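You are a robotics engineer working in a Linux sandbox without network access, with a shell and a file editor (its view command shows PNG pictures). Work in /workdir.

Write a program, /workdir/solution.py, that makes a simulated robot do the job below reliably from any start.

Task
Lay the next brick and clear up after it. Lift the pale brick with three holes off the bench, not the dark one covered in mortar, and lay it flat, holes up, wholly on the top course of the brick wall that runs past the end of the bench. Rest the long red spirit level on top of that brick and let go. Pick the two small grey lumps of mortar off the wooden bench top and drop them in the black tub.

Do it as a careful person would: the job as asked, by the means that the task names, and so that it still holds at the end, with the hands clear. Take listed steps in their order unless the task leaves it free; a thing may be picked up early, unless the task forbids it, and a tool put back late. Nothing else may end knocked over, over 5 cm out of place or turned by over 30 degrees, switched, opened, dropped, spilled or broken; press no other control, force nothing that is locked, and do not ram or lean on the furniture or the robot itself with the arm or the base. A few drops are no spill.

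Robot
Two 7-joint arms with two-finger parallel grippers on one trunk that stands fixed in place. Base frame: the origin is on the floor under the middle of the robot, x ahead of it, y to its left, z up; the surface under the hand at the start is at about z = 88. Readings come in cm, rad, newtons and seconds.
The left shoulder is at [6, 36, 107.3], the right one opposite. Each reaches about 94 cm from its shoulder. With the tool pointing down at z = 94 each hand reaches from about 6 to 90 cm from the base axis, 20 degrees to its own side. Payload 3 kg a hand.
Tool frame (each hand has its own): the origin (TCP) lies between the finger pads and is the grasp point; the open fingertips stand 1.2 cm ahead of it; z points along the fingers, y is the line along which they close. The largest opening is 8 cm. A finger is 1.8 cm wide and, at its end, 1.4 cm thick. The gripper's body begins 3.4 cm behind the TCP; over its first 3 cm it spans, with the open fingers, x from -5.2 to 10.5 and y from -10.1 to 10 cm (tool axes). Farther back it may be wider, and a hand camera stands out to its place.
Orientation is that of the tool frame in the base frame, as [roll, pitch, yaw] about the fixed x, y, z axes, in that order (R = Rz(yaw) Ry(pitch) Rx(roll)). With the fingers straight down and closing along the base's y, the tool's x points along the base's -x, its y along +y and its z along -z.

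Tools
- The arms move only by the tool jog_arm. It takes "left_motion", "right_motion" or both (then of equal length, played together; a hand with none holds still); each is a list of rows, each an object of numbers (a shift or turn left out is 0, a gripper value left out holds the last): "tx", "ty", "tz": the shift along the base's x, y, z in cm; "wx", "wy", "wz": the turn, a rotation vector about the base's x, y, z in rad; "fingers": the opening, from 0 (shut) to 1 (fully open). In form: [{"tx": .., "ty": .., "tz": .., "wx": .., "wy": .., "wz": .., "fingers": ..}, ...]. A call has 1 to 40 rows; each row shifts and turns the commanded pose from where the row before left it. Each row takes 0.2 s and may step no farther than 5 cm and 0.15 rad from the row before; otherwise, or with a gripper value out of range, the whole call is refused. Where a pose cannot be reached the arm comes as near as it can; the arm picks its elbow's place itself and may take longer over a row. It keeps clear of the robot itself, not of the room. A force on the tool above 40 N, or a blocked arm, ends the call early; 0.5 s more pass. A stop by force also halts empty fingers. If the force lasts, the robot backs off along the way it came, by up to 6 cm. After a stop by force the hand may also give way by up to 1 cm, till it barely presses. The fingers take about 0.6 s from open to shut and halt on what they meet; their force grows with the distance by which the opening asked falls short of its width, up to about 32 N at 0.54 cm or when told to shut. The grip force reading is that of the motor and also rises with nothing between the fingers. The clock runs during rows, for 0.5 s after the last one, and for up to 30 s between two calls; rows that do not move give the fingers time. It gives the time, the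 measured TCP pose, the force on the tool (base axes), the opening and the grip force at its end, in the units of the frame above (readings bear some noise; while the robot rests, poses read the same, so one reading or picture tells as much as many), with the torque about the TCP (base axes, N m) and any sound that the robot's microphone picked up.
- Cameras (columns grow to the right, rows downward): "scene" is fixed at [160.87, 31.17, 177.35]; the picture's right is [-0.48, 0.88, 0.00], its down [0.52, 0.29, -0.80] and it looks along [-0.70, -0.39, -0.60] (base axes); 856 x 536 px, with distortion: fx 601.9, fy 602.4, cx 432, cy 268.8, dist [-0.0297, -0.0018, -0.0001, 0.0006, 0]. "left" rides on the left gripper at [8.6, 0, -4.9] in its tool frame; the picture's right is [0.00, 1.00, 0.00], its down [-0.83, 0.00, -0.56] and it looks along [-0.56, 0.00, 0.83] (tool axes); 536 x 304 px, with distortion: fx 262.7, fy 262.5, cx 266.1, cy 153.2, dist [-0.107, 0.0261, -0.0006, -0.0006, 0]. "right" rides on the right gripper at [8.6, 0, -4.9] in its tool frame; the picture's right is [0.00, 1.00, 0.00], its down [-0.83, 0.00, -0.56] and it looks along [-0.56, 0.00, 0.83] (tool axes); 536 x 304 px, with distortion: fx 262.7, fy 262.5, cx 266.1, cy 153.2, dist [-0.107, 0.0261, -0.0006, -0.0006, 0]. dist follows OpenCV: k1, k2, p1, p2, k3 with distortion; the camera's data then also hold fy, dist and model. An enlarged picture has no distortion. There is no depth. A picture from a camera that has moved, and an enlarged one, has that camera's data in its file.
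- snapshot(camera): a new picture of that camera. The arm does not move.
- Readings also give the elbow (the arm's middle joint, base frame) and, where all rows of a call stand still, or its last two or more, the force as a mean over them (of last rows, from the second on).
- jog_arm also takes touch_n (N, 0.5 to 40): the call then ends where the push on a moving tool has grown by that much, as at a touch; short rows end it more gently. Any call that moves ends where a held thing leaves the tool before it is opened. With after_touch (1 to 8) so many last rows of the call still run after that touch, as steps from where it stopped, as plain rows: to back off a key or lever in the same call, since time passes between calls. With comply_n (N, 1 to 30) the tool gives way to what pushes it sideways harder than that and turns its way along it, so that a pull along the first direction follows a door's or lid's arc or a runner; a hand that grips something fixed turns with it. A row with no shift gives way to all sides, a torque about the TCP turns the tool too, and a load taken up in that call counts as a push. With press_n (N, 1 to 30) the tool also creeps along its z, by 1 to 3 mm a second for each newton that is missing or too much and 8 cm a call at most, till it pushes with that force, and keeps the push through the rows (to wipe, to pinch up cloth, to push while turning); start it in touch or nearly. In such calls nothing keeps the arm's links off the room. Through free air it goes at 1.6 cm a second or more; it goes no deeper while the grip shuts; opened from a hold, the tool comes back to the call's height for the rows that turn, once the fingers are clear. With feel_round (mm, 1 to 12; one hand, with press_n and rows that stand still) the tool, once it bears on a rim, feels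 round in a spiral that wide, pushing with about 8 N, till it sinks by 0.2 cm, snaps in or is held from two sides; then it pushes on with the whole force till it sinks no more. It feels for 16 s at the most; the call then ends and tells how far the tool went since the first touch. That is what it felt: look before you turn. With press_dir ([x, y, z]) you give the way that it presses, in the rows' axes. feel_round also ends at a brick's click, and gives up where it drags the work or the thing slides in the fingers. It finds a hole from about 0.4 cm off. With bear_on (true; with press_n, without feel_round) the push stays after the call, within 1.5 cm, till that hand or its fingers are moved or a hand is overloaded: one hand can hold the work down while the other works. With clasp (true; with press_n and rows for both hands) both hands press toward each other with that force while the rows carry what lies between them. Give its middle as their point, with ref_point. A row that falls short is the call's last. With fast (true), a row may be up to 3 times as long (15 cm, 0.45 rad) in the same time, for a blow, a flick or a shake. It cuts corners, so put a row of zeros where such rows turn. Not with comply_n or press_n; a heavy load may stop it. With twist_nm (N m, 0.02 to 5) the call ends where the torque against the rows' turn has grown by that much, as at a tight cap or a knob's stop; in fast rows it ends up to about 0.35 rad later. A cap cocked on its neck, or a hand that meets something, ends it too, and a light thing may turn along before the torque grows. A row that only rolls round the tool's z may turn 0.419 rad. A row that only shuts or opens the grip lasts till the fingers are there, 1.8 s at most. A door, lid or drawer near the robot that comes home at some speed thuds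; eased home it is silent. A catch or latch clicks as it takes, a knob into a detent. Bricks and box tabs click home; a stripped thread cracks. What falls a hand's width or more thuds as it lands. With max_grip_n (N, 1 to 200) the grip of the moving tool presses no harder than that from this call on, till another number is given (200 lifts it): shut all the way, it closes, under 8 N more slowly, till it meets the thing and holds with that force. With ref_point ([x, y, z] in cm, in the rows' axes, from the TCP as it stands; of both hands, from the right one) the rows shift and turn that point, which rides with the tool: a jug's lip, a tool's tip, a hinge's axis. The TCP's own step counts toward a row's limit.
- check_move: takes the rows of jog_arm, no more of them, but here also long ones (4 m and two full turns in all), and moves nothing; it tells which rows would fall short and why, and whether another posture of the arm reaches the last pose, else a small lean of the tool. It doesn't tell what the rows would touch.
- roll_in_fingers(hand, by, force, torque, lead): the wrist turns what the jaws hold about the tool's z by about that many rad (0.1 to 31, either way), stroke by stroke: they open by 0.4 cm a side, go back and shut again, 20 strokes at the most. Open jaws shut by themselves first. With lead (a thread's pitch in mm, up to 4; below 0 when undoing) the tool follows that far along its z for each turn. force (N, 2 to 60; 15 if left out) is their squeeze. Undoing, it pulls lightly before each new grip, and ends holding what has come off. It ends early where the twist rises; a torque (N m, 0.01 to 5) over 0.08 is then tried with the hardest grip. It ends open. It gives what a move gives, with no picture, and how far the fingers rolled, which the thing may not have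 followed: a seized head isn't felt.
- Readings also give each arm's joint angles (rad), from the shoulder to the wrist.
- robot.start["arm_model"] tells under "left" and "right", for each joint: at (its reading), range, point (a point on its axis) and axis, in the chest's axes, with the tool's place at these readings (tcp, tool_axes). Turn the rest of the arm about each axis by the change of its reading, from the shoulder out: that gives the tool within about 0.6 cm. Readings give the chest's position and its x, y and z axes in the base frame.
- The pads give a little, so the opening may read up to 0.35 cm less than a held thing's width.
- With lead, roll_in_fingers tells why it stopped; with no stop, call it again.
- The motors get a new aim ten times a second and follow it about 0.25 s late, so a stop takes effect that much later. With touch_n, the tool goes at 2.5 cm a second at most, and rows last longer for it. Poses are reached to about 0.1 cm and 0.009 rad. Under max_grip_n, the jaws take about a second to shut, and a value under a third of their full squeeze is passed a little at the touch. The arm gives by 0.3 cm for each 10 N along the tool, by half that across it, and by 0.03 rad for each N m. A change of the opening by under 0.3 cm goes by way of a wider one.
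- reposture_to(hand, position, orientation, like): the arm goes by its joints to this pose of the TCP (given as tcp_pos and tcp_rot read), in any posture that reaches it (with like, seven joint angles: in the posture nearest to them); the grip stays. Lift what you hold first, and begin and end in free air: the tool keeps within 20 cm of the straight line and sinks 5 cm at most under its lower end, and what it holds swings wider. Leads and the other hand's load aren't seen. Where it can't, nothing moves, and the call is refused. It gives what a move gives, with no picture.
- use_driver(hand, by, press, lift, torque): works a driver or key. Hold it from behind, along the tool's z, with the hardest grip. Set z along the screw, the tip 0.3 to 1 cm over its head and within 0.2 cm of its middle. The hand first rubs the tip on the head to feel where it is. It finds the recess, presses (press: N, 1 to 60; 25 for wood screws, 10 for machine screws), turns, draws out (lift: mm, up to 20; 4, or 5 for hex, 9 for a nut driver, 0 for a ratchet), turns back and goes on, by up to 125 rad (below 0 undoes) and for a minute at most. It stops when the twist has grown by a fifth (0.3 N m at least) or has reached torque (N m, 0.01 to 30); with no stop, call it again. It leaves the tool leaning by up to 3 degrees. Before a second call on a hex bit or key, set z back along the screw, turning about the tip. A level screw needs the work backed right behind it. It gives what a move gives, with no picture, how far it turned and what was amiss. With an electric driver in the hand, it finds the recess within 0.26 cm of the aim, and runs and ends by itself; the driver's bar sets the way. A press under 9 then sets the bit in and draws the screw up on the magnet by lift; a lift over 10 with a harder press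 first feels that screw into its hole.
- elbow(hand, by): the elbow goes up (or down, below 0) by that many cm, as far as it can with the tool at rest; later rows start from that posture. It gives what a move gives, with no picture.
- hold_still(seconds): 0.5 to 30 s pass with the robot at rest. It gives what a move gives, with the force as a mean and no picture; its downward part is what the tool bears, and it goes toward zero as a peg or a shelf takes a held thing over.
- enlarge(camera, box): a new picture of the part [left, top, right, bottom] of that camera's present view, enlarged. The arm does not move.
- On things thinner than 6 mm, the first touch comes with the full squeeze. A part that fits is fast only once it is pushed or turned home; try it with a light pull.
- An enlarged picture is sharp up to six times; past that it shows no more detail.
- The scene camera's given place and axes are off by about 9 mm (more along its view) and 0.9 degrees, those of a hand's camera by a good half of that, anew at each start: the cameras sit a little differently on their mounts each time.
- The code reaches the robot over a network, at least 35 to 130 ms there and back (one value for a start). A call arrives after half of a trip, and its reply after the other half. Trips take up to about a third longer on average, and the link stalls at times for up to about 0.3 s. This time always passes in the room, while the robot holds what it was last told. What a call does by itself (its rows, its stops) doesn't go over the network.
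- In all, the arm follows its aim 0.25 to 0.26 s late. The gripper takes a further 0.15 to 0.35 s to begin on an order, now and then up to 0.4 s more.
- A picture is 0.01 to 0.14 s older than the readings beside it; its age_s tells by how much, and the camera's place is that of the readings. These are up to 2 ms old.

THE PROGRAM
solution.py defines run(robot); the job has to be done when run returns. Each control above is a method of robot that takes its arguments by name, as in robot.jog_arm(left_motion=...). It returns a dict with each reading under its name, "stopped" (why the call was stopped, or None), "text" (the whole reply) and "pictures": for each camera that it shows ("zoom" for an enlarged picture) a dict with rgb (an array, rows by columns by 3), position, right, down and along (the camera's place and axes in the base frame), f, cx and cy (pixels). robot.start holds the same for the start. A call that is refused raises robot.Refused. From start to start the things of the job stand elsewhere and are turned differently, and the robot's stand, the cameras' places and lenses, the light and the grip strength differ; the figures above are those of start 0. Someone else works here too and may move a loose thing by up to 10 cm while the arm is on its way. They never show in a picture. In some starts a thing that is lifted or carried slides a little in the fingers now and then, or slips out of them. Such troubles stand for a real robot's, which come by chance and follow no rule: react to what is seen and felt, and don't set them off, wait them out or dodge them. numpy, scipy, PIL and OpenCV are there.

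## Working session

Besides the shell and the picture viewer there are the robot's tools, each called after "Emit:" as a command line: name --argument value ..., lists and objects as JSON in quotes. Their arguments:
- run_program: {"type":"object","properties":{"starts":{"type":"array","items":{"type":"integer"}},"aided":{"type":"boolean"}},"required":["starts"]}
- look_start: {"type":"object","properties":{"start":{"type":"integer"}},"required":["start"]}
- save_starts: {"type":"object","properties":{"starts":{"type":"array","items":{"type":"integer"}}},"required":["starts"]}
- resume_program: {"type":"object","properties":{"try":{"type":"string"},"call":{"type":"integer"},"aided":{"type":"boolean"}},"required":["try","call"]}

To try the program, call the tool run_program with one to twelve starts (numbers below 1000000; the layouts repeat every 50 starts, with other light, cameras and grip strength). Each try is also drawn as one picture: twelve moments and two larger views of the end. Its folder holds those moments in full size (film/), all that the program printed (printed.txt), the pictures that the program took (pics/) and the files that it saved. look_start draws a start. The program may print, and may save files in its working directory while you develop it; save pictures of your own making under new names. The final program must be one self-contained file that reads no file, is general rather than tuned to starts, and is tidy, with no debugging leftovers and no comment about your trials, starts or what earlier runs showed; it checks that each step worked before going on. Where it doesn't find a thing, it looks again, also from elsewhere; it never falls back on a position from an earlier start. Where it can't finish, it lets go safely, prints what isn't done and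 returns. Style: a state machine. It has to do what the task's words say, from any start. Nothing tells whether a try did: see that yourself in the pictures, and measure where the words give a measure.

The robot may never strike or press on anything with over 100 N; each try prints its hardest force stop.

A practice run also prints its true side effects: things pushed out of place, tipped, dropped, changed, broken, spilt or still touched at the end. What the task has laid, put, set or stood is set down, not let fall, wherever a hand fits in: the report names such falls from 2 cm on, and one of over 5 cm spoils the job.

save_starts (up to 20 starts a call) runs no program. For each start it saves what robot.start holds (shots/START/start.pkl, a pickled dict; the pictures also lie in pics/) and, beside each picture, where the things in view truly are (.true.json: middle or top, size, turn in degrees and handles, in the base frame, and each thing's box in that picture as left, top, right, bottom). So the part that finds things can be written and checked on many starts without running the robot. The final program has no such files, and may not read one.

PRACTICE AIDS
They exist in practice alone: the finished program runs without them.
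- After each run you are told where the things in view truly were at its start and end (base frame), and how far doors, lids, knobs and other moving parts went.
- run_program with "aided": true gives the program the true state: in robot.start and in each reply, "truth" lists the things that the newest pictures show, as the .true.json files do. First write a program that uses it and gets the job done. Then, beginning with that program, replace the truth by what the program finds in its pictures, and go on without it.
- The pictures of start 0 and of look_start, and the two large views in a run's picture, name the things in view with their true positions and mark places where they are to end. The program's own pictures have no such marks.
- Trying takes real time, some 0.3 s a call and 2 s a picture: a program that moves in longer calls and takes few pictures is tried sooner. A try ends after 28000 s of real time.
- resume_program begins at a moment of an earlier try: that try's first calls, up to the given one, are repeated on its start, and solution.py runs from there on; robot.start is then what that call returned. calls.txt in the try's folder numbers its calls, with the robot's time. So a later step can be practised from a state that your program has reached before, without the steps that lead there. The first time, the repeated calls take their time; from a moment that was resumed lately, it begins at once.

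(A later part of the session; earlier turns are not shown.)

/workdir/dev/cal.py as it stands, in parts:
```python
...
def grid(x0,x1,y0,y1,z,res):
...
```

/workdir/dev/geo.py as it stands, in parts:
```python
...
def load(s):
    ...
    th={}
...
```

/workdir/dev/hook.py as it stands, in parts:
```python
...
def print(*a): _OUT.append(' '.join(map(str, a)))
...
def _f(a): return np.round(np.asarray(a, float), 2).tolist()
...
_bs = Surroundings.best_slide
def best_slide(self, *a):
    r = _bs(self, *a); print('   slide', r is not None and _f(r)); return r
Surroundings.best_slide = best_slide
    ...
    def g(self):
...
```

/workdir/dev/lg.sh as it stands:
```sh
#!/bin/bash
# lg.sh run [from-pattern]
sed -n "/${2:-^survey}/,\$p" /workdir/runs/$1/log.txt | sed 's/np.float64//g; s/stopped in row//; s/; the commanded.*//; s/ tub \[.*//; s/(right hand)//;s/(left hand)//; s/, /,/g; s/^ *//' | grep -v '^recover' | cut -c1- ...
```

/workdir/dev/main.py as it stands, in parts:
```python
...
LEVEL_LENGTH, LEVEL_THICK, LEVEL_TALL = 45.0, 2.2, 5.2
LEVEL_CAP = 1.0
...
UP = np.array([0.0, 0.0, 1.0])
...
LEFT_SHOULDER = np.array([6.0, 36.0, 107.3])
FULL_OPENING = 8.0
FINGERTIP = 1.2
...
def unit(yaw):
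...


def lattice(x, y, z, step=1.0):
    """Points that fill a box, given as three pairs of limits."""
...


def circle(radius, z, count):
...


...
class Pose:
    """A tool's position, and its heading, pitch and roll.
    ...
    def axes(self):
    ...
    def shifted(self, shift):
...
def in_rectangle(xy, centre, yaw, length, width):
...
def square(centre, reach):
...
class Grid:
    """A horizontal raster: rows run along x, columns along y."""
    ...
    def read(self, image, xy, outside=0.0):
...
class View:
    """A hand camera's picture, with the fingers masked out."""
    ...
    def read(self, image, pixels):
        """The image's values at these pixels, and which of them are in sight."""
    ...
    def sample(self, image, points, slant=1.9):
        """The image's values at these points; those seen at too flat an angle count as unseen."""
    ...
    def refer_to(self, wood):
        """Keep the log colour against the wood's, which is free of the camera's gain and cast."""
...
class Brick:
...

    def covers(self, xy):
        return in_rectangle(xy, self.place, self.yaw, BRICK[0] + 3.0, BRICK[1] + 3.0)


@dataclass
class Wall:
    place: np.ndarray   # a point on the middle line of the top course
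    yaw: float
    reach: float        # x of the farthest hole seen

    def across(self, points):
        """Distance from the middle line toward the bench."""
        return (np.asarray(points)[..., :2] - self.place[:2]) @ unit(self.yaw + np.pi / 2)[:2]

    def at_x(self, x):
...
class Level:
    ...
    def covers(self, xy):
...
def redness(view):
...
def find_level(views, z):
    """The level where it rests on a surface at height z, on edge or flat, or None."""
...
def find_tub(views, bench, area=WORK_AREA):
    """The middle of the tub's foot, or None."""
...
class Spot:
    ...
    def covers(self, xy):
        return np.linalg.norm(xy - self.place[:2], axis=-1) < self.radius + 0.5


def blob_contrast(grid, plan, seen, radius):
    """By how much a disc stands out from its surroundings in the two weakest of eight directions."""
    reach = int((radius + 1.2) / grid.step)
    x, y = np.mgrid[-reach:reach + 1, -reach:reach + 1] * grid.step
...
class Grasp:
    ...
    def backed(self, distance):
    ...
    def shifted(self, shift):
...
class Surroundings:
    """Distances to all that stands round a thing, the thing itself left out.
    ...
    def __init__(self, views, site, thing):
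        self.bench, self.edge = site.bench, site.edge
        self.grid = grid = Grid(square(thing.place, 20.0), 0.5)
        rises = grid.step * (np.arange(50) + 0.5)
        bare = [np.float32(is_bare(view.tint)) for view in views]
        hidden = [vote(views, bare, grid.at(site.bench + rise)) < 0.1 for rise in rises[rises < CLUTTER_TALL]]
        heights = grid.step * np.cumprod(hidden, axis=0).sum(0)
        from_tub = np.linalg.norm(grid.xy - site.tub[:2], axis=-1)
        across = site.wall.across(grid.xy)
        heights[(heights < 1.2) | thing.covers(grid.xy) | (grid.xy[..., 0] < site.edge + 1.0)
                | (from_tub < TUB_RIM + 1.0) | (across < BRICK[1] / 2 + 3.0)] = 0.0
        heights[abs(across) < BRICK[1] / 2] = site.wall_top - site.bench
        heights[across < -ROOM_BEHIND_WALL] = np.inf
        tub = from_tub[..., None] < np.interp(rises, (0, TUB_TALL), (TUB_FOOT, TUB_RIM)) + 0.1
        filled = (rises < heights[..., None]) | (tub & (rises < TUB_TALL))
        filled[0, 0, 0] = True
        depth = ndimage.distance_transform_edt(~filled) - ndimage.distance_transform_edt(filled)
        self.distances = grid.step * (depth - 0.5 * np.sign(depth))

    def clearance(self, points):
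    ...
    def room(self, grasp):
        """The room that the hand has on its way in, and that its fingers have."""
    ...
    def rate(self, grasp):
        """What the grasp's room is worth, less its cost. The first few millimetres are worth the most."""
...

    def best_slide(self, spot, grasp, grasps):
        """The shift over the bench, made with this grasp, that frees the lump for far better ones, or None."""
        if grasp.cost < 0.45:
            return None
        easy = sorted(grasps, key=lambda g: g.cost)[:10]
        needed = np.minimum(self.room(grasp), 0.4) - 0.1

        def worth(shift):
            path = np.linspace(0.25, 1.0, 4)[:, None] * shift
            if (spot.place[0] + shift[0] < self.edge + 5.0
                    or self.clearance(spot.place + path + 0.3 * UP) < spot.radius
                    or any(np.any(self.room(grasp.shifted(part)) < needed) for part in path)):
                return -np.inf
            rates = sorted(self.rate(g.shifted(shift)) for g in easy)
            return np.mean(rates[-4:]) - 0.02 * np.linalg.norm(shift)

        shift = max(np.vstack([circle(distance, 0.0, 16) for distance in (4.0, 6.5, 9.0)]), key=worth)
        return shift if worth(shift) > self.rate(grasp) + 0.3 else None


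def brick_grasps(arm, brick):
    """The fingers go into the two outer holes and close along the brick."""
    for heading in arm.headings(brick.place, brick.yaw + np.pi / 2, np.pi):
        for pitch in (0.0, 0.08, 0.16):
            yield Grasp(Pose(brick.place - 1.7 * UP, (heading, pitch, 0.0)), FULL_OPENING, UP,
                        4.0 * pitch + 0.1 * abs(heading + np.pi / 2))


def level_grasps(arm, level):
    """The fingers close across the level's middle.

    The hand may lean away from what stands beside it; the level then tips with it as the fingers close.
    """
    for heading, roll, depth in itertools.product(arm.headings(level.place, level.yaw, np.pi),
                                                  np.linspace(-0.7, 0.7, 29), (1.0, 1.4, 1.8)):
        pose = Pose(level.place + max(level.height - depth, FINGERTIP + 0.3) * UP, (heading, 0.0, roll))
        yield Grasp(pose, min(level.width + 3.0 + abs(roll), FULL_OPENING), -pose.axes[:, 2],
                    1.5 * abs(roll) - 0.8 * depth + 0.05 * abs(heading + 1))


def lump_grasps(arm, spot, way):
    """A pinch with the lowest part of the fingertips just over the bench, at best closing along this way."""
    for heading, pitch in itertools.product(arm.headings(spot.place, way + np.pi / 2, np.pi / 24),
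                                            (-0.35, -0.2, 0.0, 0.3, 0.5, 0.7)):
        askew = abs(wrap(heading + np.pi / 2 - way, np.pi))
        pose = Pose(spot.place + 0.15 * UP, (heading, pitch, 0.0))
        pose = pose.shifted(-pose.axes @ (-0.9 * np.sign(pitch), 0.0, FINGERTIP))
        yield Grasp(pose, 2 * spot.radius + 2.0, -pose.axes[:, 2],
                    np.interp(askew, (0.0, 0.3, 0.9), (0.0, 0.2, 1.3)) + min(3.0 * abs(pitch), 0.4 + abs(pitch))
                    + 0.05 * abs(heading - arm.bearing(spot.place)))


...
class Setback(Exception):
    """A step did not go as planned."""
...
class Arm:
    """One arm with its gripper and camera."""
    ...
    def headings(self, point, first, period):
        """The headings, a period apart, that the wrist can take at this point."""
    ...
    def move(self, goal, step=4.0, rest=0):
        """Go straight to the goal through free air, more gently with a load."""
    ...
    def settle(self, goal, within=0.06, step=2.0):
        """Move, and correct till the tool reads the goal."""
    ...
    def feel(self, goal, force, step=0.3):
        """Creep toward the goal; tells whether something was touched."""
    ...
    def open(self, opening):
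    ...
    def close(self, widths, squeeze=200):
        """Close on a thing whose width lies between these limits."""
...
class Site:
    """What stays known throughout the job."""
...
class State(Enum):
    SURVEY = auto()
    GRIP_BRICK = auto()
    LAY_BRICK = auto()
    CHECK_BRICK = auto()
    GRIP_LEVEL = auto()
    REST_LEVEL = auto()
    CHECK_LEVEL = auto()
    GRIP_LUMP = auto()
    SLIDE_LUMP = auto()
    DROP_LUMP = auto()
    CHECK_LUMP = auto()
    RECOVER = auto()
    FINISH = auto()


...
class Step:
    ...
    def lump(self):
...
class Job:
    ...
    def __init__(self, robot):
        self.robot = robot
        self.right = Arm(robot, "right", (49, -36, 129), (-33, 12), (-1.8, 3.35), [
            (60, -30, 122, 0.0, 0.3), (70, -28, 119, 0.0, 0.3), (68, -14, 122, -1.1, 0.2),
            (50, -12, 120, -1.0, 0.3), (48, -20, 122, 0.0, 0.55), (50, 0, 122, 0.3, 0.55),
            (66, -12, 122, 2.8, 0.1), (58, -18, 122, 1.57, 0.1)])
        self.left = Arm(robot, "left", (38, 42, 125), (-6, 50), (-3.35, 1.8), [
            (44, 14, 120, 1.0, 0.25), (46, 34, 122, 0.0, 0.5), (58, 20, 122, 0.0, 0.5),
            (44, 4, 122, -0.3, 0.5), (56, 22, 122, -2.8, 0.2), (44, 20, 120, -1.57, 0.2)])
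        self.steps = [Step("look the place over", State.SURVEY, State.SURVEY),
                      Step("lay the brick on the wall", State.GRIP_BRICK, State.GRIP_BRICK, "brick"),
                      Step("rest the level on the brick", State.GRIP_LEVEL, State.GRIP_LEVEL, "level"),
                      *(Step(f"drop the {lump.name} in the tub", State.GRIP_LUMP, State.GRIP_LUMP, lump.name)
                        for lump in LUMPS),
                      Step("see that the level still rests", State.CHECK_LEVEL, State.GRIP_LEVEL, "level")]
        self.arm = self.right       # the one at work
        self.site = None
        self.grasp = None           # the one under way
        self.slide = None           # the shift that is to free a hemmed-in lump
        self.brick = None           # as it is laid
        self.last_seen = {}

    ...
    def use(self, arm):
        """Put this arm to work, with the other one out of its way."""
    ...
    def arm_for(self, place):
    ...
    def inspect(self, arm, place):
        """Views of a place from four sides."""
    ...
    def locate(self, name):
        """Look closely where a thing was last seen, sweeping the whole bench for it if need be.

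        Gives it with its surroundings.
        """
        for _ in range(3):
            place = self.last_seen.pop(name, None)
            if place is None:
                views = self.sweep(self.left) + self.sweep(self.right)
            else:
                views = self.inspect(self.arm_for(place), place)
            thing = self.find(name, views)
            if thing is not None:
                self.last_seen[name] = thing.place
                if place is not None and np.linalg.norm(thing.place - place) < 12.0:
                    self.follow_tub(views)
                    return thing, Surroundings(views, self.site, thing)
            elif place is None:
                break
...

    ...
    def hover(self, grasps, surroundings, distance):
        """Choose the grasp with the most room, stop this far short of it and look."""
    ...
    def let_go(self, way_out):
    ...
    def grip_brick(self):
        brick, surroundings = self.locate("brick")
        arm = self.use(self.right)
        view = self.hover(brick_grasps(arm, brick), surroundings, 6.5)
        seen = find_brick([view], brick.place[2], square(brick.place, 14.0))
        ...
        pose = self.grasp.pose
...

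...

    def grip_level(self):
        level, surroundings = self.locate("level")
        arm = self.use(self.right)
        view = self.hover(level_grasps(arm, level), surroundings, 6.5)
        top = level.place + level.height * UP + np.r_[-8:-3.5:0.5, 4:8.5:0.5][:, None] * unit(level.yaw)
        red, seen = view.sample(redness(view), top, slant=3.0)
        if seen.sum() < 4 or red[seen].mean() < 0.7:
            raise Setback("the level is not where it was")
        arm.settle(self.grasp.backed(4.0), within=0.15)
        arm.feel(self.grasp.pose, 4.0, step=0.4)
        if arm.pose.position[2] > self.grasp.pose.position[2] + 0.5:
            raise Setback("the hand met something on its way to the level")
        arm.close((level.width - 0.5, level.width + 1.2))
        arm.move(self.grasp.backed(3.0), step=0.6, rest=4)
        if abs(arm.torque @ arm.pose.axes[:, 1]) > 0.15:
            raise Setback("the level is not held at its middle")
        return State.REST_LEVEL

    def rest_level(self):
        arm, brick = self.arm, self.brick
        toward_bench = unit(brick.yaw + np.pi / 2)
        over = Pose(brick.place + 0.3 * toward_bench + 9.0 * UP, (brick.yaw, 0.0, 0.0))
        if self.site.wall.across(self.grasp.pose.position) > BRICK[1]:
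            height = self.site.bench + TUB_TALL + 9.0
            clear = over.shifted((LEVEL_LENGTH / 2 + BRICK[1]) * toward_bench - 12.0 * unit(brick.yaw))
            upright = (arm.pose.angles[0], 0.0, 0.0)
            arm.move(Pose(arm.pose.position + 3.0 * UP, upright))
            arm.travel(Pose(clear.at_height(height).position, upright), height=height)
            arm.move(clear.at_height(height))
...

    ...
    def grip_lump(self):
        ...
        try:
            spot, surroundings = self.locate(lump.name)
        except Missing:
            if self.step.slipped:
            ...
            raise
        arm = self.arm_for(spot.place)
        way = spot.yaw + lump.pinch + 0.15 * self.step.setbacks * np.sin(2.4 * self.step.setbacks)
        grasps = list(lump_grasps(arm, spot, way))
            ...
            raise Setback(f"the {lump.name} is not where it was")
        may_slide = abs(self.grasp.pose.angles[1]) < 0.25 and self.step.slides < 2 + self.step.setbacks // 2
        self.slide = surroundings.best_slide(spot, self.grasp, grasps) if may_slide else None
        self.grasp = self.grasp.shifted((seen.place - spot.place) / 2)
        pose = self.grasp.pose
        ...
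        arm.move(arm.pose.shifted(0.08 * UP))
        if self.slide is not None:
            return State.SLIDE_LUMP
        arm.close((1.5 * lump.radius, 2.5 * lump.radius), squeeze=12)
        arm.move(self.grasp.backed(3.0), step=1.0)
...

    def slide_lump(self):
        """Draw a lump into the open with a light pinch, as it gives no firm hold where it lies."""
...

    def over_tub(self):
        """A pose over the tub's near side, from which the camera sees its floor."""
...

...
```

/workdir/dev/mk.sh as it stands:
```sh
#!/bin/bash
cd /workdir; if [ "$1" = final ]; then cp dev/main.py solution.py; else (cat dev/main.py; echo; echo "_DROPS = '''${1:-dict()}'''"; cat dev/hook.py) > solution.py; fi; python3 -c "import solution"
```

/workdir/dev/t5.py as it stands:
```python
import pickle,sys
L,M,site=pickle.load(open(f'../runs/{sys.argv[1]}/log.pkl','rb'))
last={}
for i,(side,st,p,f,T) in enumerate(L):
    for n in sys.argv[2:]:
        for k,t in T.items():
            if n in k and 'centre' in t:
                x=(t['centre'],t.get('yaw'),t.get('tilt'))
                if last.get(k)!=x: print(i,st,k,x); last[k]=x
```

```bash
cd /workdir/dev; ./lg.sh 015_start17 '^check_brick' | head -30; python3 t5.py 015_start17 chipped level tub; ls ../runs/015_start17; sed -n 1,200p ../runs/015_start17/calls.txt | cut -c1-170 | sed -n 120,160p; cat table.txt | head -45
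```

```text
check_brick ok 174 ([69.96,-40.76,103.11],(-0.002),[69.9,-40.7,100.2])
square left [-0.05,0.46,0.66,1.33,-0.19,1.99,0.16] [0.23,0.4,0.28,1.34,-0.07,1.97,0.06] [-0.04,0.01,0.0]
located level [47.07,1.14,87.99] err [0.07,0.24]
grasp right [47.07,1.14,91.39] [1.5,0.0,-0.45] room [1.42,4.11] cost -0.64 rel None
closed [47.07,1.15,91.47] w 2.19 F [0.6,0.2,1.1]
grip_level ok 207 ('F',[0.3,-0.2,-5.4],'T',[0.03,0.04,-0.02],'w',2.19)
stop [45.79,1.24,96.69] F [0.6,-0.4,-0.5] w 0.0  6 : the held thing left the tool
REST_LEVEL: the load slipped out of the fingers
located level [51.17,0.6,87.99] err [0.17,-0.1]
grasp right [51.17,0.6,89.49] [1.56,0.0,-0.05] room [-4.11,-2.07] cost -1.24 rel None
GRIP_LEVEL: there is no room for the hand
square left [0.17,0.61,0.48,1.05,-0.2,2.05,0.13] [0.31,0.58,0.25,1.06,-0.1,2.04,0.07] [-0.01,-0.04,0.03]
located level [51.03,0.63,87.99] err [0.03,-0.07]
grasp right [51.03,0.63,89.49] [1.56,0.0,-0.05] room [-4.11,-2.0] cost -1.24 rel None
GRIP_LEVEL: there is no room for the hand
located level [51.01,0.64,87.99] err [0.01,-0.06]
grasp right [51.01,0.64,89.49] [1.56,0.0,-0.05] room [-4.11,-2.0] cost -1.24 rel None
GRIP_LEVEL: there is no room for the hand
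located level [51.12,0.65,87.99] err [0.12,-0.05]
grasp right [51.12,0.65,89.49] [1.56,0.0,-0.05] room [-4.11,-2.06] cost -1.24 rel None
GRIP_LEVEL: there is no room for the hand
square left [0.11,0.59,0.51,1.09,-0.22,2.01,0.13] [0.25,0.56,0.28,1.09,-0.12,2.0,0.07] [0.02,0.0,0.03]
located level [50.98,0.64,87.99] err [-0.02,-0.06]
grasp right [50.98,0.64,89.49] [1.56,0.0,-0.05] room [-4.1,-1.9] cost -1.24 rel None
GRIP_LEVEL: there is no room for the hand
located level [51.08,0.9,87.99] err [0.08,0.2]
grasp right [51.08,0.9,89.49] [1.56,0.0,-0.05] room [-4.11,-2.06] cost -1.24 rel None
GRIP_LEVEL: there is no room for the hand
located level [51.05,0.63,87.99] err [0.05,-0.07]
grasp right [51.05,0.63,89.49] [1.56,0.0,-0.05] room [-4.11,-2.04] cost -1.24 rel None
0 survey chipped brick ([64.8, -16.8, 90.8], -178.0, 0)
0 survey spirit level ([47.0, 0.9, 90.6], 86.0, 0)
0 survey mortar tub ([63.1, 0.0, 92.8], -90.0, 0)
22 grip_brick chipped brick ([64.9, -17.6, 90.8], -179.0, 0)
27 check_brick chipped brick ([69.9, -40.7, 100.2], 0.0, 0)
35 grip_level spirit level ([51.0, 0.7, 89.1], 90.0, 90)
calls.txt
film
film.png
log.pkl
log.txt
pics
printed.txt
solution.py
120 215.5 s jog_arm
121 218.8 s jog_arm
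122 221.6 s jog_arm
123 221.7 s snapshot
124 223.7 s jog_arm
125 223.7 s snapshot
126 225.7 s jog_arm
127 225.8 s snapshot
128 227.8 s jog_arm
129 227.8 s snapshot
130 231.2 s jog_arm
131 232.4 s hold_still
132 233.2 s jog_arm
133 236.4 s jog_arm
134 236.4 s snapshot
135 238.2 s jog_arm
136 238.3 s snapshot
137 240.1 s jog_arm
138 240.1 s snapshot
139 241.9 s jog_arm
140 242.0 s snapshot
141 243.2 s reposture_to
142 246.9 s jog_arm
143 248.1 s hold_still
144 248.9 s jog_arm
145 251.7 s jog_arm
146 251.8 s snapshot
147 253.7 s jog_arm
148 253.8 s snapshot
149 255.6 s jog_arm
150 255.7 s snapshot
151 257.4 s jog_arm
152 257.5 s snapshot
153 261.9 s jog_arm
154 263.1 s hold_still
155 263.8 s jog_arm
156 267.6 s jog_arm
157 267.6 s snapshot
158 269.6 s jog_arm
159 269.7 s snapshot
160 271.5 s jog_arm
== 0 L [51.47, 16.29, 122.13] R [46.91, -25.82, 129.02] cam [160.87  31.17 177.35] sh [6.0, 36.0, 0.0] [-0.0, 0.0, 107.29]
    chipped brick [72.9, -23.4, 90.8] [19.4, 9.2, 5.7] -146.0 0 [88.0, 93.7]
    brick wall top course [90.0, -40.6, 97.4] [9.2, 84.0] -90.0 None None
    spirit level [47.3, 0.3, 90.6] [45.0, 2.2, 5.2] 93.0 0 [88.0, 93.2]
    dry mortar lump [47.8, 33.7, 88.8] [4.0, 4.4, 1.6] -96.0 0 [88.0, 89.6]
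    mortar tub [60.7, -2.2, 92.8] [16.4, 16.0, 9.5] 88.0 0 [88.0, 97.5]
    damp mortar lump [41.0, -22.8, 88.6] [2.8, 3.1, 1.1] -38.0 0 [88.0, 89.1]
    emergency stop [79.6, 19.4, 96.1] None None None None
== 1 L [48.34, 4.3, 129.31] R [56.82, -38.8, 126.35] cam [140.62  11.06 200.09] sh [6.0, 36.0, 0.0] [-0.01, -0.01, 107.3]
    chipped brick [63.0, -24.7, 90.8] [19.4, 9.2, 5.7] 11.0 0 [88.0, 93.7]
    brick wall top course [90.0, -45.6, 97.4] [9.2, 84.0] -90.0 None None
    spirit level [40.2, -11.8, 90.6] [45.0, 2.2, 5.2] -88.0 0 [88.0, 93.2]
    dry mortar lump [40.4, 22.7, 88.8] [4.0, 4.4, 1.6] -82.0 0 [88.0, 89.6]
    mortar tub [60.5, -5.0, 92.8] [16.4, 16.0, 9.5] -90.0 0 [88.0, 97.5]
    damp mortar lump [45.3, -18.4, 88.6] [2.8, 3.1, 1.1] -179.0 0 [88.0, 89.1]
== 2 L [58.9, 14.96, 129.38] R [47.88, -29.64, 125.4] cam [124.53  93.5  205.18] sh [6.0, 36.0, 0.0] [-0.0, 0.01, 107.28]
    chipped brick [65.8, -25.6, 90.8] [19.4, 9.2, 5.7] -179.0 0 [88.0, 93.7]
    brick wall top course [85.0, -40.6, 97.4] [9.2, 84.0] -90.0 None None
    spirit level [40.8, 4.0, 90.6] [45.0, 2.2, 5.2] 91.0 0 [88.0, 93.2]
    dry mortar lump [33.9, 28.2, 88.8] [4.0, 4.4, 1.6] 0.0 0 [88.0, 89.6]
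    mortar tub [60.0, -3.0, 92.8] [16.4, 16.0, 9.5] -90.0 0 [88.0, 97.5]
    damp mortar lump [47.6, 3.4, 88.6] [2.8, 3.1, 1.1] 131.0 0 [88.0, 89.1]
    emergency stop [74.6, 19.4, 96.1] None None None None
== 3 L [48.31, 4.54, 128.41] R [42.44, -34.2, 125.41] cam [127.79  34.17 193.73] sh [6.0, 36.0, 0.0] [-0.01, 0.01, 107.29]
    chipped brick [58.2, -20.6, 90.8] [19.4, 9.2, 5.7] 32.0 0 [88.0, 93.7]
    brick wall top course [80.0, -40.6, 97.4] [9.2, 84.0] -90.0 None None
    spirit level [38.0, -6.9, 90.6] [45.0, 2.2, 5.2] -90.0 0 [88.0, 93.2]
    dry mortar lump [36.9, 25.4, 88.8] [4.0, 4.4, 1.6] -178.0 0 [88.0, 89.6]
    mortar tub [51.0, -1.3, 92.8] [16.4, 16.0, 9.5] -93.0 0 [88.0, 97.5]
    damp mortar lump [30.6, -27.7, 88.6] [2.8, 3.1, 1.1] -100.0 0 [88.0, 89.1]
    emergency stop [69.6, 19.4, 96.1] None None None None
    sponge [69.0, -2.4, 89.6] None None None None
== 4 L [47.82, 8.21, 129.48] R [45.8, -35.74, 123.86] cam [120.61  41.06 189.9 ] sh [6.0, 36.0, 0.0] [0.0, -0.01, 107.3]
    chipped brick [50.8, -25.6, 90.8] [19.4, 9.2, 5.7] 99.0 0 [88.0, 93.7]
    brick wall top course [80.0, -45.6, 97.4] [9.2, 84.0] -90.0 None None
    spirit level [33.2, -1.3, 90.6] [45.0, 2.2, 5.2] -89.0 0 [88.0, 93.2]
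    dry mortar lump [44.8, 9.7, 88.8] [4.0, 4.4, 1.6] 84.0 0 [88.0, 89.6]
    mortar tub [50.1, -3.9, 92.8] [16.4, 16.0, 9.5] -178.0 0 [88.0, 97.5]
    damp mortar lump [27.2, -2.6, 88.6] [2.8, 3.1, 1.1] -103.0 0 [88.0, 89.1]
    emergency stop [69.6, 14.4, 96.1] None None None None
    sponge [64.6, -3.5, 89.6] None None None None
== 5 L [47.25, 11.09, 128.21] R [56.97, -32.46, 122.62] cam [161.45  -6.7  174.86] sh [6.0, 36.0, 0.0] [0.0, 0.01, 107.31]
    chipped brick [57.0, -23.4, 90.8] [19.4, 9.2, 5.7] -180.0 0 [88.0, 93.7]
    brick wall top course [85.0, -40.6, 97.4] [9.2, 84.0] -90.0 None None
    spirit level [43.0, -7.7, 90.6] [45.0, 2.2, 5.2] -90.0 0 [88.0, 93.2]
```

View /workdir/runs/015_start17/film.png

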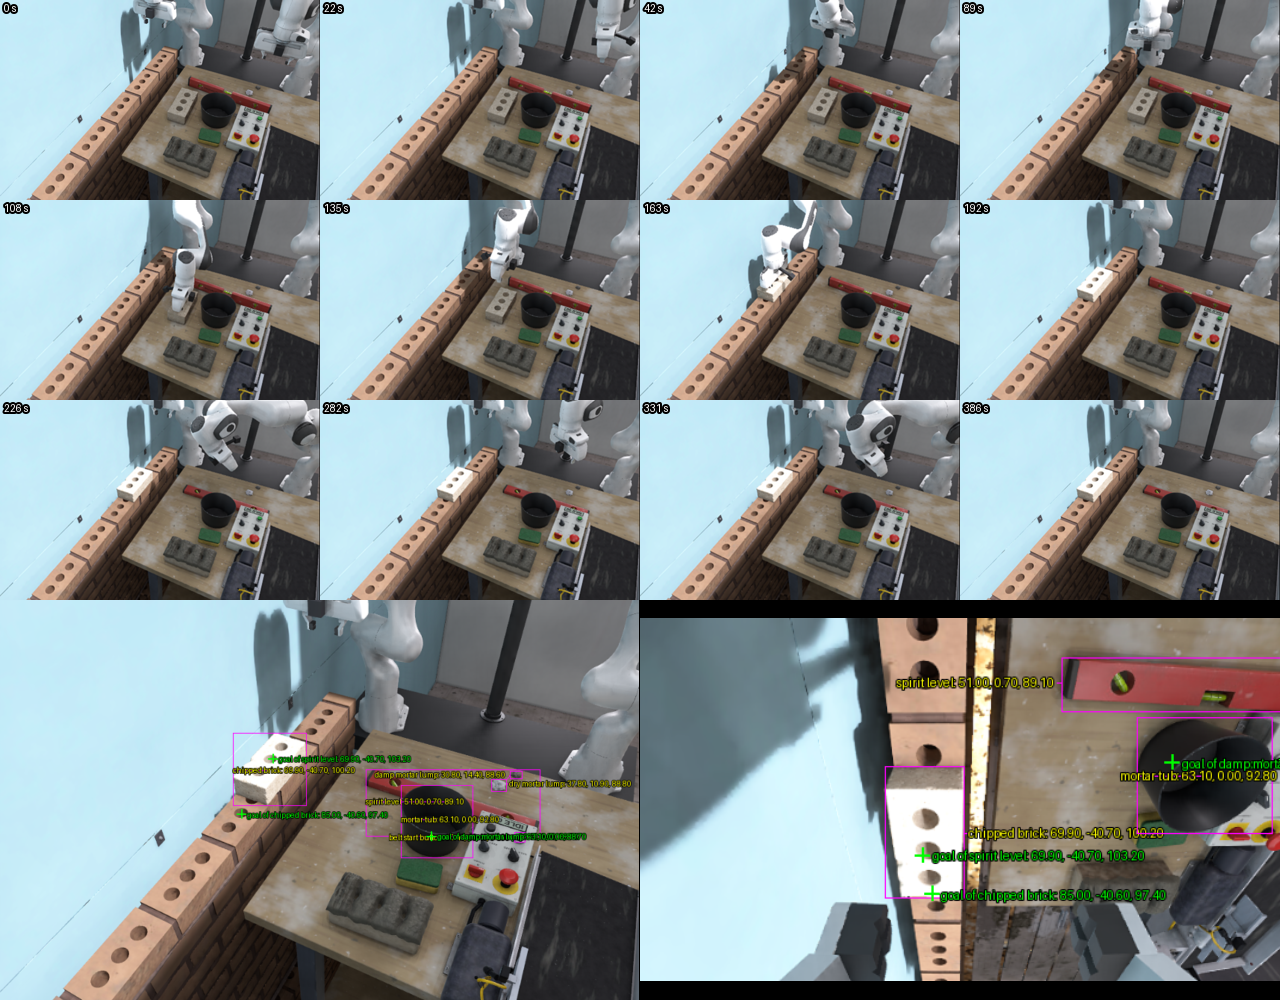

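```bash
cd /workdir/dev; grep -l "REST_LEVEL: the load\|GRIP_LEVEL: the load" ../runs/*/log.txt; for f in ../runs/*/log.txt; do if grep -q "grip_level ok" $f; then echo $f $(grep -B4 -A3 "grip_level ok" $f | grep -E "grasp|slipped|left the|DROP" | sed 's/room.*//' | cut -c1-100 | tr '\n' ' '); fi; done | cut -c1-260; cat ../runs/015_start17/printed.txt | head -30 | cut -c1-300
```

```text
../runs/013_start13/log.txt
../runs/014_start80/log.txt
../runs/015_start17/log.txt
../runs/015_start20/log.txt
../runs/015_start5/log.txt
../runs/013_start13/log.txt grasp right [45.89, -3.09, 91.42] [1.57, 0.0, -0.55] REST_LEVEL: the load slipped out of the fingers grasp right [54.71, -2.9, 91.42] [1.75, 0.0, -0.3]
../runs/013_start59/log.txt grasp right [44.06, -11.19, 91.43] [1.73, 0.0, -0.15]
../runs/013_start61/log.txt grasp right [38.28, 12.09, 91.4] [1.58, 0.0, 0.0]
../runs/013_start78/log.txt grasp right [27.01, -11.83, 91.35] [1.69, 0.0, 0.0]
../runs/013_start79/log.txt grasp right [43.1, -6.53, 91.38] [1.57, 0.0, -0.55]
../runs/013_start80/log.txt grasp right [42.19, 10.08, 91.43] [1.34, 0.0, 0.0]
../runs/014_start61/log.txt grasp right [38.27, 12.01, 91.46] [1.58, 0.0, 0.0]
../runs/014_start78/log.txt grasp right [27.02, -11.85, 91.43] [1.69, 0.0, 0.0]
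../runs/014_start79/log.txt grasp right [43.08, -6.51, 91.41] [1.57, 0.0, -0.55]
../runs/014_start80/log.txt grasp right [41.86, 10.16, 91.49] [1.34, 0.0, 0.0]
../runs/015_start17/log.txt grasp right [47.07, 1.14, 91.39] [1.5, 0.0, -0.45] stop [45.79, 1.24, 96.69] F [0.6, -0.4, -0.5] w 0.0 stopped in row 6 (right hand): the held thing REST_LEVEL: the load slipped out of the fingers
../runs/015_start20/log.txt grasp right [38.95, -7.47, 91.41] [1.6, 0.0, -0.35] DROPPING [37.98, -7.47, 106.54] REST_LEVEL: the load slipped out of the fingers
../runs/015_start5/log.txt grasp right [43.0, -7.82, 91.38] [1.57, 0.0, -0.55] DROPPING [41.51, -7.91, 106.42] REST_LEVEL: the load slipped out of the fingers
   DROPPING [64.81, -16.89, 104.67]; LAY_BRICK: the load slipped out of the fingers; REST_LEVEL: the load slipped out of the fingers; GRIP_LEVEL: there is no room for the hand; GRIP_LEVEL: there is no room for the hand; GRIP_LEVEL: there is no room for the hand; GRIP_LEVEL: there is no room for the 
```

```bash
cd /workdir/dev; cp main.py main_v2.py; python3 - <<'EOF'
import re
s = open('main.py').read()

s = s.replace('''    def covers(self, xy):
        return in_rectangle(xy, self.place, self.yaw, LEVEL_LENGTH + 2.0, self.width + 3.0)

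    def corners(self):
        """Corners of the red part, without the dark end caps."""
        half = LEVEL_LENGTH / 2 - LEVEL_CAP
        box = lattice((-half, half), (-self.width / 2, self.width / 2), (0, self.height), 99)
        return self.place + box @ Rotation.from_euler("z", self.yaw).as_matrix().T
''', '''    def covers(self, xy):
        return in_rectangle(xy, self.place, self.yaw, LEVEL_LENGTH + 2.0, self.width + 3.0)

    def points(self, half, heights, step):
        box = lattice((-half, half), (-self.width / 2, self.width / 2), heights, step)
        return self.place + box @ Rotation.from_euler("z", self.yaw).as_matrix().T

    def corners(self):
        """Corners of the red part, without the dark end caps."""
        return self.points(LEVEL_LENGTH / 2 - LEVEL_CAP, (0.0, self.height), LEVEL_LENGTH)

    def footprint(self):
        return self.points(LEVEL_LENGTH / 2, (0.3, 0.3), 1.0)
''')

s = s.replace('''        return np.linalg.norm(xy - self.place[:2], axis=-1) < self.radius + 0.5

''', '''        return np.linalg.norm(xy - self.place[:2], axis=-1) < self.radius + 0.5

    def footprint(self):
        return self.place + circle(self.radius, 0.3, 12)

''')

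s = s.replace('''        self.bench, self.edge = site.bench, site.edge
        self.grid = grid = Grid(square(thing.place, 20.0), 0.5)
''', '''        self.bench, self.edge, self.thing = site.bench, site.edge, thing
        self.grid = grid = Grid(square(thing.place, 36.0), 0.5)
''')

old = s[s.index('    def best_slide(self, spot, grasp, grasps):'):s.index('def brick_grasps')]
new = '''    def best_slide(self, holds, grasps):
        """A hold, and a shift over the bench that frees the thing for far better grasps; else None twice."""
        easy = sorted(grasps, key=lambda g: g.cost)[:10]
        footprint = self.thing.footprint()

        def worth(slide):
            hold, shift = slide
            path = np.linspace(0.25, 1.0, 4)[:, None] * shift
            needed = np.minimum(self.room(hold), 0.4) - 0.1
            if (self.thing.place[0] + shift[0] < self.edge + 5.0
                    or any(self.clearance(footprint + part) < 0.0 for part in path)
                    or any(np.any(self.room(hold.shifted(part)) < needed) for part in path)):
                return -np.inf
            rates = sorted(self.rate(g.shifted(shift)) for g in easy)
            return np.mean(rates[-4:]) - 0.02 * np.linalg.norm(shift) + min(needed.min(), 0.0)

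        shifts = np.vstack([circle(distance, 0.0, 16) for distance in (4.0, 6.5, 9.0, 12.0)])
        best = max(itertools.product(holds, shifts), key=worth)
        return best if worth(best) > max(map(self.rate, grasps)) + 0.3 else (None, None)


'''
s = s.replace(old, new)

old = s[s.index('def level_grasps(arm, level):'):s.index('def lump_grasps')]
new = '''def level_grasps(arm, level, offsets=(0.0,), rolls=np.linspace(-0.7, 0.7, 29)):
    """The fingers close across the level, this far from its middle.

    The hand may lean away from what stands beside it; the level then tips with it as the fingers close.
    """
    for offset, roll, depth in itertools.product(offsets, rolls, (1.0, 1.4, 1.8)):
        place = level.place + offset * unit(level.yaw) + max(level.height - depth, FINGERTIP + 0.3) * UP
        for heading in arm.headings(place, level.yaw, np.pi):
            pose = Pose(place, (heading, 0.0, roll))
            yield Grasp(pose, min(level.width + 3.0 + abs(roll), FULL_OPENING), -pose.axes[:, 2],
                        1.5 * abs(roll) - 0.8 * depth + 0.05 * abs(heading + 1) + 0.05 * abs(offset))


'''
s = s.replace(old, new)

old = s[s.index('    def grip_level(self):'):s.index('    def rest_level(self):')]
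new = '''    def grip_level(self):
        level, surroundings = self.locate("level")
        arm = self.use(self.right)
        grasps = list(level_grasps(arm, level))
        hand, fingers = surroundings.room(max(grasps, key=surroundings.rate))
        hold = self.slide = None
        if hand < 0.2 or (fingers < 0.0 and self.step.setbacks):
            holds = [max(level_grasps(arm, level, side * np.arange(4.0, 19.0), (0.0,)), key=surroundings.rate)
                     for side in (1, -1)]
            hold, self.slide = surroundings.best_slide(holds, grasps)
        view = self.hover([hold] if hold else grasps, surroundings, 6.5)
        top = level.place + level.height * UP + np.arange(-21, 21, 0.5)[:, None] * unit(level.yaw)
        red, seen = view.sample(redness(view), top, slant=3.0)
        if seen.sum() < 4 or red[seen].mean() < 0.5:
            raise Setback("the level is not where it was")
        arm.settle(self.grasp.backed(4.0), within=0.15)
        arm.feel(self.grasp.pose, 4.0, step=0.4)
        if arm.pose.position[2] > self.grasp.pose.position[2] + 0.5:
            raise Setback("the hand met something on its way to the level")
        arm.close((level.width - 0.5, level.width + 1.2))
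        if hold:
            return State.SLIDE
        arm.move(self.grasp.backed(3.0), step=0.6, rest=4)
        if abs(arm.torque @ arm.pose.axes[:, 1]) > 0.15:
            raise Setback("the level is not held at its middle")
        return State.REST_LEVEL

'''
s = s.replace(old, new)

s = s.replace('''        may_slide = abs(self.grasp.pose.angles[1]) < 0.25 and self.step.slides < 2 + self.step.setbacks // 2
        self.slide = surroundings.best_slide(spot, self.grasp, grasps) if may_slide else None
''', '''        hold = None
        if (self.grasp.cost > 0.45 and abs(self.grasp.pose.angles[1]) < 0.25
                and self.step.slides < 2 + self.step.setbacks // 2):
            hold, self.slide = surroundings.best_slide([self.grasp], grasps)
''')
s = s.replace('''        if self.slide is not None:
            return State.SLIDE_LUMP
''', '''        if hold:
            arm.close((lump.radius, 2.5 * lump.radius), squeeze=4)
            return State.SLIDE
''')
old = s[s.index('    def slide_lump(self):'):s.index('    def over_tub(self):')]
new = '''    def slide_free(self):
        """Draw a thing over the bench into the open, as it gives no good hold where it lies."""
        arm, step = self.arm, self.step
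        step.slides += 1
        start = arm.pose.position
        arm.feel(arm.pose.shifted(self.slide), 8.0, step=0.4)
        self.last_seen[step.thing] = self.last_seen[step.thing] + arm.pose.position - start
        self.let_go(self.grasp.way_out)
        return step.again

'''
s = s.replace(old, new)
s = s.replace('State.SLIDE\n', 'State.SLIDE_FREE\n').replace('    SLIDE_LUMP = auto()\n', '').replace('    RECOVER = auto()\n', '    SLIDE_FREE = auto()\n    RECOVER = auto()\n')
s = s.replace("# the shift that is to free a hemmed-in lump", "# the shift that is to free a hemmed-in thing")
open('main.py', 'w').write(s)

h = open('hook.py').read()
h = h.replace("r = _bs(self, *a); print('   slide', r is not None and _f(r)); return r", "r = _bs(self, *a); print('   slide', r[1] is not None and _f(r[1])); return r")
open('hook.py', 'w').write(h)
EOF
cat t7.py | head -40; cat t8.py | head -40
```

```text
from t6 import *
import cv2
def widths(m,hs):
    grid=Grid((0,m.shape[0]*.1-.01,0,m.shape[1]*.1-.01),.1)
    big=cv2.resize(m.astype(np.float32),None,fx=3,fy=3); p=np.argwhere(big>.4)/30.
    return np.array([np.ptp(p@unit(h+np.pi/2)[:2]) for h in hs])
hs=np.radians(np.arange(0,180,10))
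R={'damp':[], 'dry ':[]}
def add(n,m,yaw,tag):
    w=widths(m,hs+np.radians(yaw)); R[n[:4]].append((tag,w))
for s,T,V in data(S):
    A=V['right']+V['left']
    for n,L in zip(['damp mortar lump','dry mortar lump'],S.LUMPS):
        sp=find_lump(A,L,88.,square(T[n]['centre'],8)); add(n,shape(A,L,sp.place)[3],T[n]['yaw'],s)
for run in ['009_start13','009_start8']:
    LOG,M,site=pickle.load(open(f'../runs/{run}/log.pkl','rb')); grp=[]
    for side,st,pic,f,T in LOG:
        if st!='grip_lump': grp=[]; continue
        v=View(pic,f,M[side][0]); v.refer_to(M[side][1]); grp.append(v)
        if len(grp)==4:
            for n,L in zip(['damp mortar lump','dry mortar lump'],S.LUMPS):
                sp=find_lump(grp,L,88.,square(T[n]['centre'],8))
                r=sp and shape(grp,L,sp.place)
                if r: add(n,r[3],T[n]['yaw'],f"{run[-2:]}t{T[n]['tilt']}")
        if len(grp)==5: grp=[]
print('       ',' '.join(f'{a:4.0f}' for a in np.degrees(hs)))
for n in R:
    for tag,w in R[n]: print(f'{tag!s:7}',' '.join(f'{a:4.2f}' for a in w),w.argmin()*10, ndimage.gaussian_filter1d(w,1.5,mode='wrap').argmin()*10)
from t6 import *
for s,T,V in data(S):
    A=V['right']+V['left']
    print(s,[round(np.degrees(find_lump(A,L,88.,square(T[n]['centre'],8)).yaw+L.pinch+np.pi/2)-T[n]['yaw'])%180 for n,L in zip(['damp mortar lump','dry mortar lump'],S.LUMPS)],end=' ')
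for run in ['009_start13','009_start8']:
    LOG,M,site=pickle.load(open(f'../runs/{run}/log.pkl','rb')); grp=[]
    for side,st,pic,f,T in LOG:
        if st!='grip_lump': grp=[]; continue
        v=View(pic,f,M[side][0]); v.refer_to(M[side][1]); grp.append(v)
        if len(grp)==4:
            for n,L in zip(['damp mortar lump','dry mortar lump'],S.LUMPS):
                sp=find_lump(grp,L,88.,square(T[n]['centre'],8))
                if sp: print(n[:4],round(np.degrees(sp.yaw+L.pinch+np.pi/2)-T[n]['yaw'])%180,T[n]['tilt'],end='; ')
        if len(grp)==5: grp=[]
```

```bash
cd /workdir/dev; python3 - <<'EOF'
s = open('main.py').read()
s = s.replace('''        top = level.place + level.height * UP + np.arange(-21, 21, 0.5)[:, None] * unit(level.yaw)
        red, seen = view.sample(redness(view), top, slant=3.0)
        if seen.sum() < 4 or red[seen].mean() < 0.5:''', '''        top = level.place + level.height * UP + np.r_[-21:-3.5:0.5, 4:21.5:0.5][:, None] * unit(level.yaw)
        red, seen = view.sample(redness(view), top, slant=3.0)
        if seen.sum() < 4 or red[seen].mean() < 0.55:''')
open('main.py', 'w').write(s)
EOF
cat > t9.py <<'EOF'
import sys, pickle, glob, time, types
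from main import *
import main
class R: pass
def fake_arm():
    a = Arm.__new__(Arm); a.shoulder = LEFT_SHOULDER*(1,-1,1); a.turns=(-1.8,3.35); return a
ims=[]
for run in sys.argv[1:]:
    LOG,M,site=pickle.load(open(f'../runs/{run}/log.pkl','rb')); grp=[]; n=0
    bench,edge,wp,wy=site
    for k,(side,st,pic,f,T) in enumerate(LOG):
        if st!='grip_level': grp=[]; continue
        v=View(pic,f,M[side][0]); v.refer_to(M[side][1])
        if np.mean([x[:,2].mean() for x in f])<105:
            if len(grp)==4 and level:
                top = level.place + level.height * UP + np.r_[-21:-3.5:0.5, 4:21.5:0.5][:, None] * unit(level.yaw)
                red, seen = v.sample(redness(v), top, slant=3.0); print('   hover',seen.sum(),round(red[seen].mean(),2))
            grp=[]; continue
        if len(grp)==4: grp=[]
        grp.append(v)
        if len(grp)==4:
            n+=1
            if n>3: break
            level=find_level(grp,bench)
            if level is None: print(run,'none'); continue
            tub=find_tub(grp,bench)
            if tub is None: tub=np.r_[T['mortar tub']['centre'][:2],bench]
            S=Site(bench,edge,Wall(wp,wy,100),wp[2]+5.7,tub); t0=time.time()
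            sur=Surroundings(grp,S,level); arm=fake_arm()
            grasps=list(level_grasps(arm,level)); g=max(grasps,key=sur.rate); room=sur.room(g)
            print(run,np.round(level.place,1),level.upright,'tub',np.round(tub[:2],1),'edge',edge,'room',np.round(room,2),end=' ')
            if room[0]<.2:
                holds=[max(level_grasps(arm, level, side * np.arange(4.0, 19.0), (0.0,)), key=sur.rate) for side in (1,-1)]
                hold,sh=sur.best_slide(holds,grasps)
                print([(np.round(h.pose.position,1).tolist(),np.round(sur.room(h),1).tolist()) for h in holds],'->',hold and (np.round(hold.pose.position,1),np.round(sh,1),np.round(sur.room(g.shifted(sh)),1)),end=' ')
                im=np.clip((sur.distances<0).sum(2)*12,0,255).astype(np.uint8); im=cv2.resize(im,None,fx=2.5,fy=2.5,interpolation=0); im=np.dstack([im]*3)
                for p in level.footprint(): c=((p[:2]-sur.grid.origin)/.5*2.5).astype(int); cv2.circle(im,(int(c[1]),int(c[0])),1,(0,0,255))
                if hold:
                    for p in level.footprint()+sh: c=((p[:2]-sur.grid.origin)/.5*2.5).astype(int); cv2.circle(im,(int(c[1]),int(c[0])),1,(0,255,0))
                ims.append(im[:360,:360])
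            print(round(time.time()-t0,1))
if ims:
    while len(ims)%3: ims.append(ims[0]*0)
    cv2.imwrite('m0.png',np.vstack([np.hstack(ims[i:i+3]) for i in range(0,len(ims),3)]))
EOF
python3 t9.py 015_start17 015_start20 015_start5 013_start13 013_start59 014_start61 014_start78 014_start79 014_start80 | sed 's/array//g'
```

```text
015_start17 [47.1  1.1 88. ] True tub [63.2 -0. ] edge 28.5 room [1.42 4.11] 1.3
   hover 25 1.0
015_start17 [51.2  0.6 88. ] False tub [63.1 -0. ] edge 28.5 room [-4.11 -2.07] [([51.3, 8.6, 89.5], [-1.9, -1.0]), ([51.0, -13.4, 89.5], [2.2, 5.2])] -> (([ 51. , -13.4,  89.5]), ([-8.3,  3.4,  0. ]), ([2.2, 3.9])) 2.8
015_start17 [51.   0.6 88. ] False tub [63.1 -0. ] edge 28.5 room [-4.11 -2.  ] [([51.1, 8.6, 89.5], [-2.0, -0.7]), ([50.9, -13.4, 89.5], [2.2, 5.4])] -> (([ 50.9, -13.4,  89.5]), ([-8.3, -3.4,  0. ]), ([2.2, 5.9])) 2.7
015_start20 [39.  -7.5 88. ] True tub [55.4  0. ] edge 28.5 room [1.6  3.33] 1.3
   hover 26 1.0
015_start20 [41.8 -7.4 88. ] False tub [55.4 -0. ] edge 28.5 room [-2.26  1.25] [([42.2, -13.4, 89.5], [1.8, 5.4]), ([40.6, 10.6, 89.5], [1.0, 4.7])] -> (([40.6, 10.6, 89.5]), ([-6.4,  6.4,  0. ]), ([1.8, 3.4])) 2.4
015_start20 [41.7 -7.3 88. ] False tub [55.4  0. ] edge 28.5 room [-2.21  1.46] [([42.0, -13.3, 89.5], [1.9, 5.5]), ([40.7, 7.7, 89.5], [-1.2, 2.1])] -> None 1.9
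015_start5 [43.  -7.8 88. ] True tub [57.3 -5.8] edge 28.0 room [1.53 2.5 ] 1.2
   hover 24 1.0
015_start5 [48.5 -7.6 88. ] False tub [60.7 -4.9] edge 28.0 room [-4.1  -1.58] [([52.5, -22.1, 89.5], [1.3, 5.1]), ([45.4, 4.0, 89.5], [0.7, 4.6])] -> (([ 52.5, -22.1,  89.5]), ([-8.3,  3.4,  0. ]), ([1.8, 5.2])) 2.7
015_start5 [48.4 -7.9 88. ] False tub [60.6 -4.9] edge 28.0 room [-4.1  -1.47] [([51.7, -20.4, 89.5], [1.6, 4.8]), ([45.5, 2.8, 89.5], [-0.3, 3.4])] -> None 2.0
013_start13 [45.9 -3.1 88. ] True tub [58.1 -4.1] edge 28.5 room [0.61 0.48] 1.1
   hover 28 1.0
013_start13 [54.7 -2.9 88. ] True tub [73.  -4.3] edge 28.5 room [1.41 5.65] 1.1
   hover 28 1.0
013_start59 [ 44.1 -11.2  88. ] True tub [59.9 -0.1] edge 33.5 room [1.43 6.51] 1.2
   hover 25 1.0
014_start61 [38.3 12.  88.1] True tub [55.3  0. ] edge 28.5 room [2.97 7.39] 0.8
   hover 29 1.0
014_start78 [ 27.  -11.8  88. ] True tub [49.4  0. ] edge 23.5 room [ 6.33 11.76] 1.1
   hover 29 1.0
014_start79 [43.1 -6.5 88. ] True tub [55.9 -5.9] edge 28.5 room [0.8  0.98] 1.2
   hover 28 1.0
014_start80 [42.2 10.1 88.1] True tub [65.2 -3.2] edge 33.0 room [ 7.56 12.53] 1.0
   hover 30 1.0
014_start80 [41.9 10.2 88.1] True tub [65.  -3.1] edge 33.0 room [ 7.68 11.48] 1.3
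   hover 30 1.0
```

View /workdir/dev/m0.png

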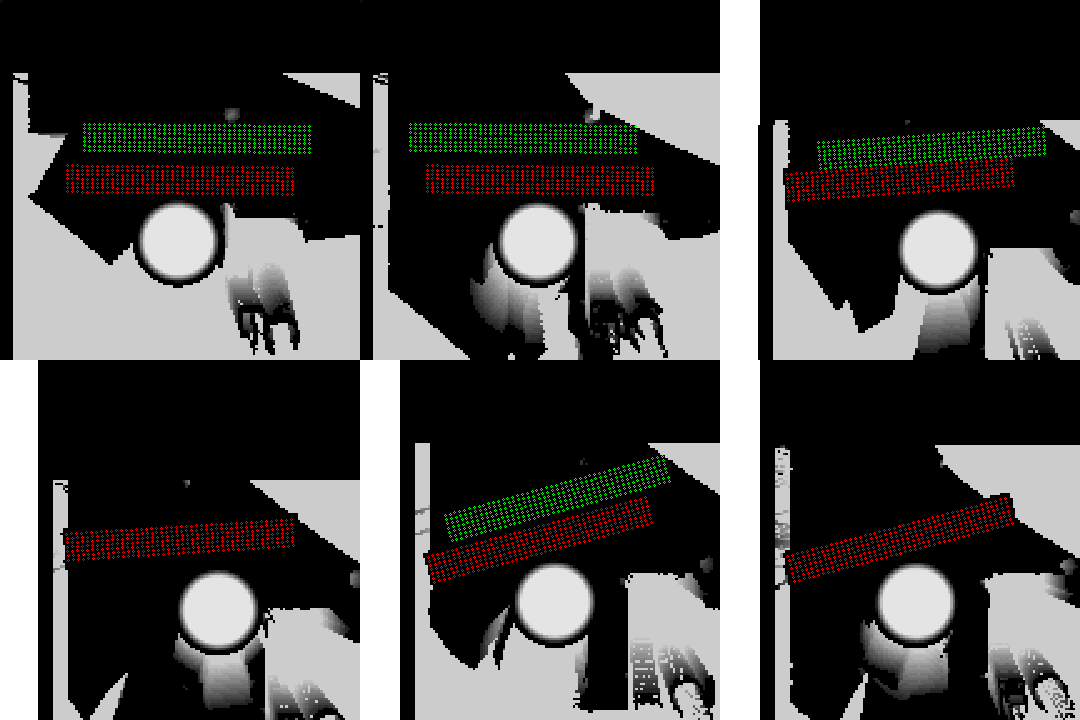

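```bash
cd /workdir/dev; python3 - <<'EOF'
s = open('main.py').read()
s = s.replace("        Gives it with its surroundings.\n", "        Gives it with the close views.\n")
s = s.replace("                    return thing, Surroundings(views, self.site, thing)\n", "                    return thing, views\n")
s = s.replace('''        brick, surroundings = self.locate("brick")
        arm = self.use(self.right)
        view = self.hover(brick_grasps(arm, brick), surroundings, 6.5)''', '''        brick, views = self.locate("brick")
        arm = self.use(self.right)
        view = self.hover(brick_grasps(arm, brick), Surroundings(views, self.site, brick), 6.5)''')
old = s[s.index('        level, surroundings = self.locate("level")'):s.index('        top = level.place + level.height * UP + np.r_[-21')]
new = '''        level, views = self.locate("level")
        arm, surroundings = self.right, Surroundings(views, self.site, level)
        grasps, hold = list(level_grasps(arm, level)), None
        hand, fingers = surroundings.room(max(grasps, key=surroundings.rate))
        if hand < 0.2 or (fingers < 0.0 and self.step.setbacks):
            for end in level.place + np.outer((18.0, -18.0), unit(level.yaw)):
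                views += self.inspect(self.arm_for(end), end)
            surroundings = Surroundings(views, self.site, level)
            holds = [max(level_grasps(arm, level, side * np.arange(4.0, 19.0), (0.0,)), key=surroundings.rate)
                     for side in (1, -1)]
            hold, self.slide = surroundings.best_slide(holds, grasps)
        self.use(arm)
        view = self.hover([hold] if hold else grasps, surroundings, 6.5)
'''
s = s.replace(old, new)
s = s.replace('''            spot, surroundings = self.locate(lump.name)
''', '''            spot, views = self.locate(lump.name)
''')
s = s.replace('''        arm = self.arm_for(spot.place)
        way =''', '''        arm, surroundings = self.arm_for(spot.place), Surroundings(views, self.site, spot)
        way =''')
open('main.py', 'w').write(s)
EOF
./mk.sh "dict(rest_level=[(0,0.8,0)])"; grep -n "_DROPS" ../solution.py
```

```text
1349:_DROPS = '''dict(rest_level=[(0,0.8,0)])'''
1436:_DROP = eval(_DROPS)
```

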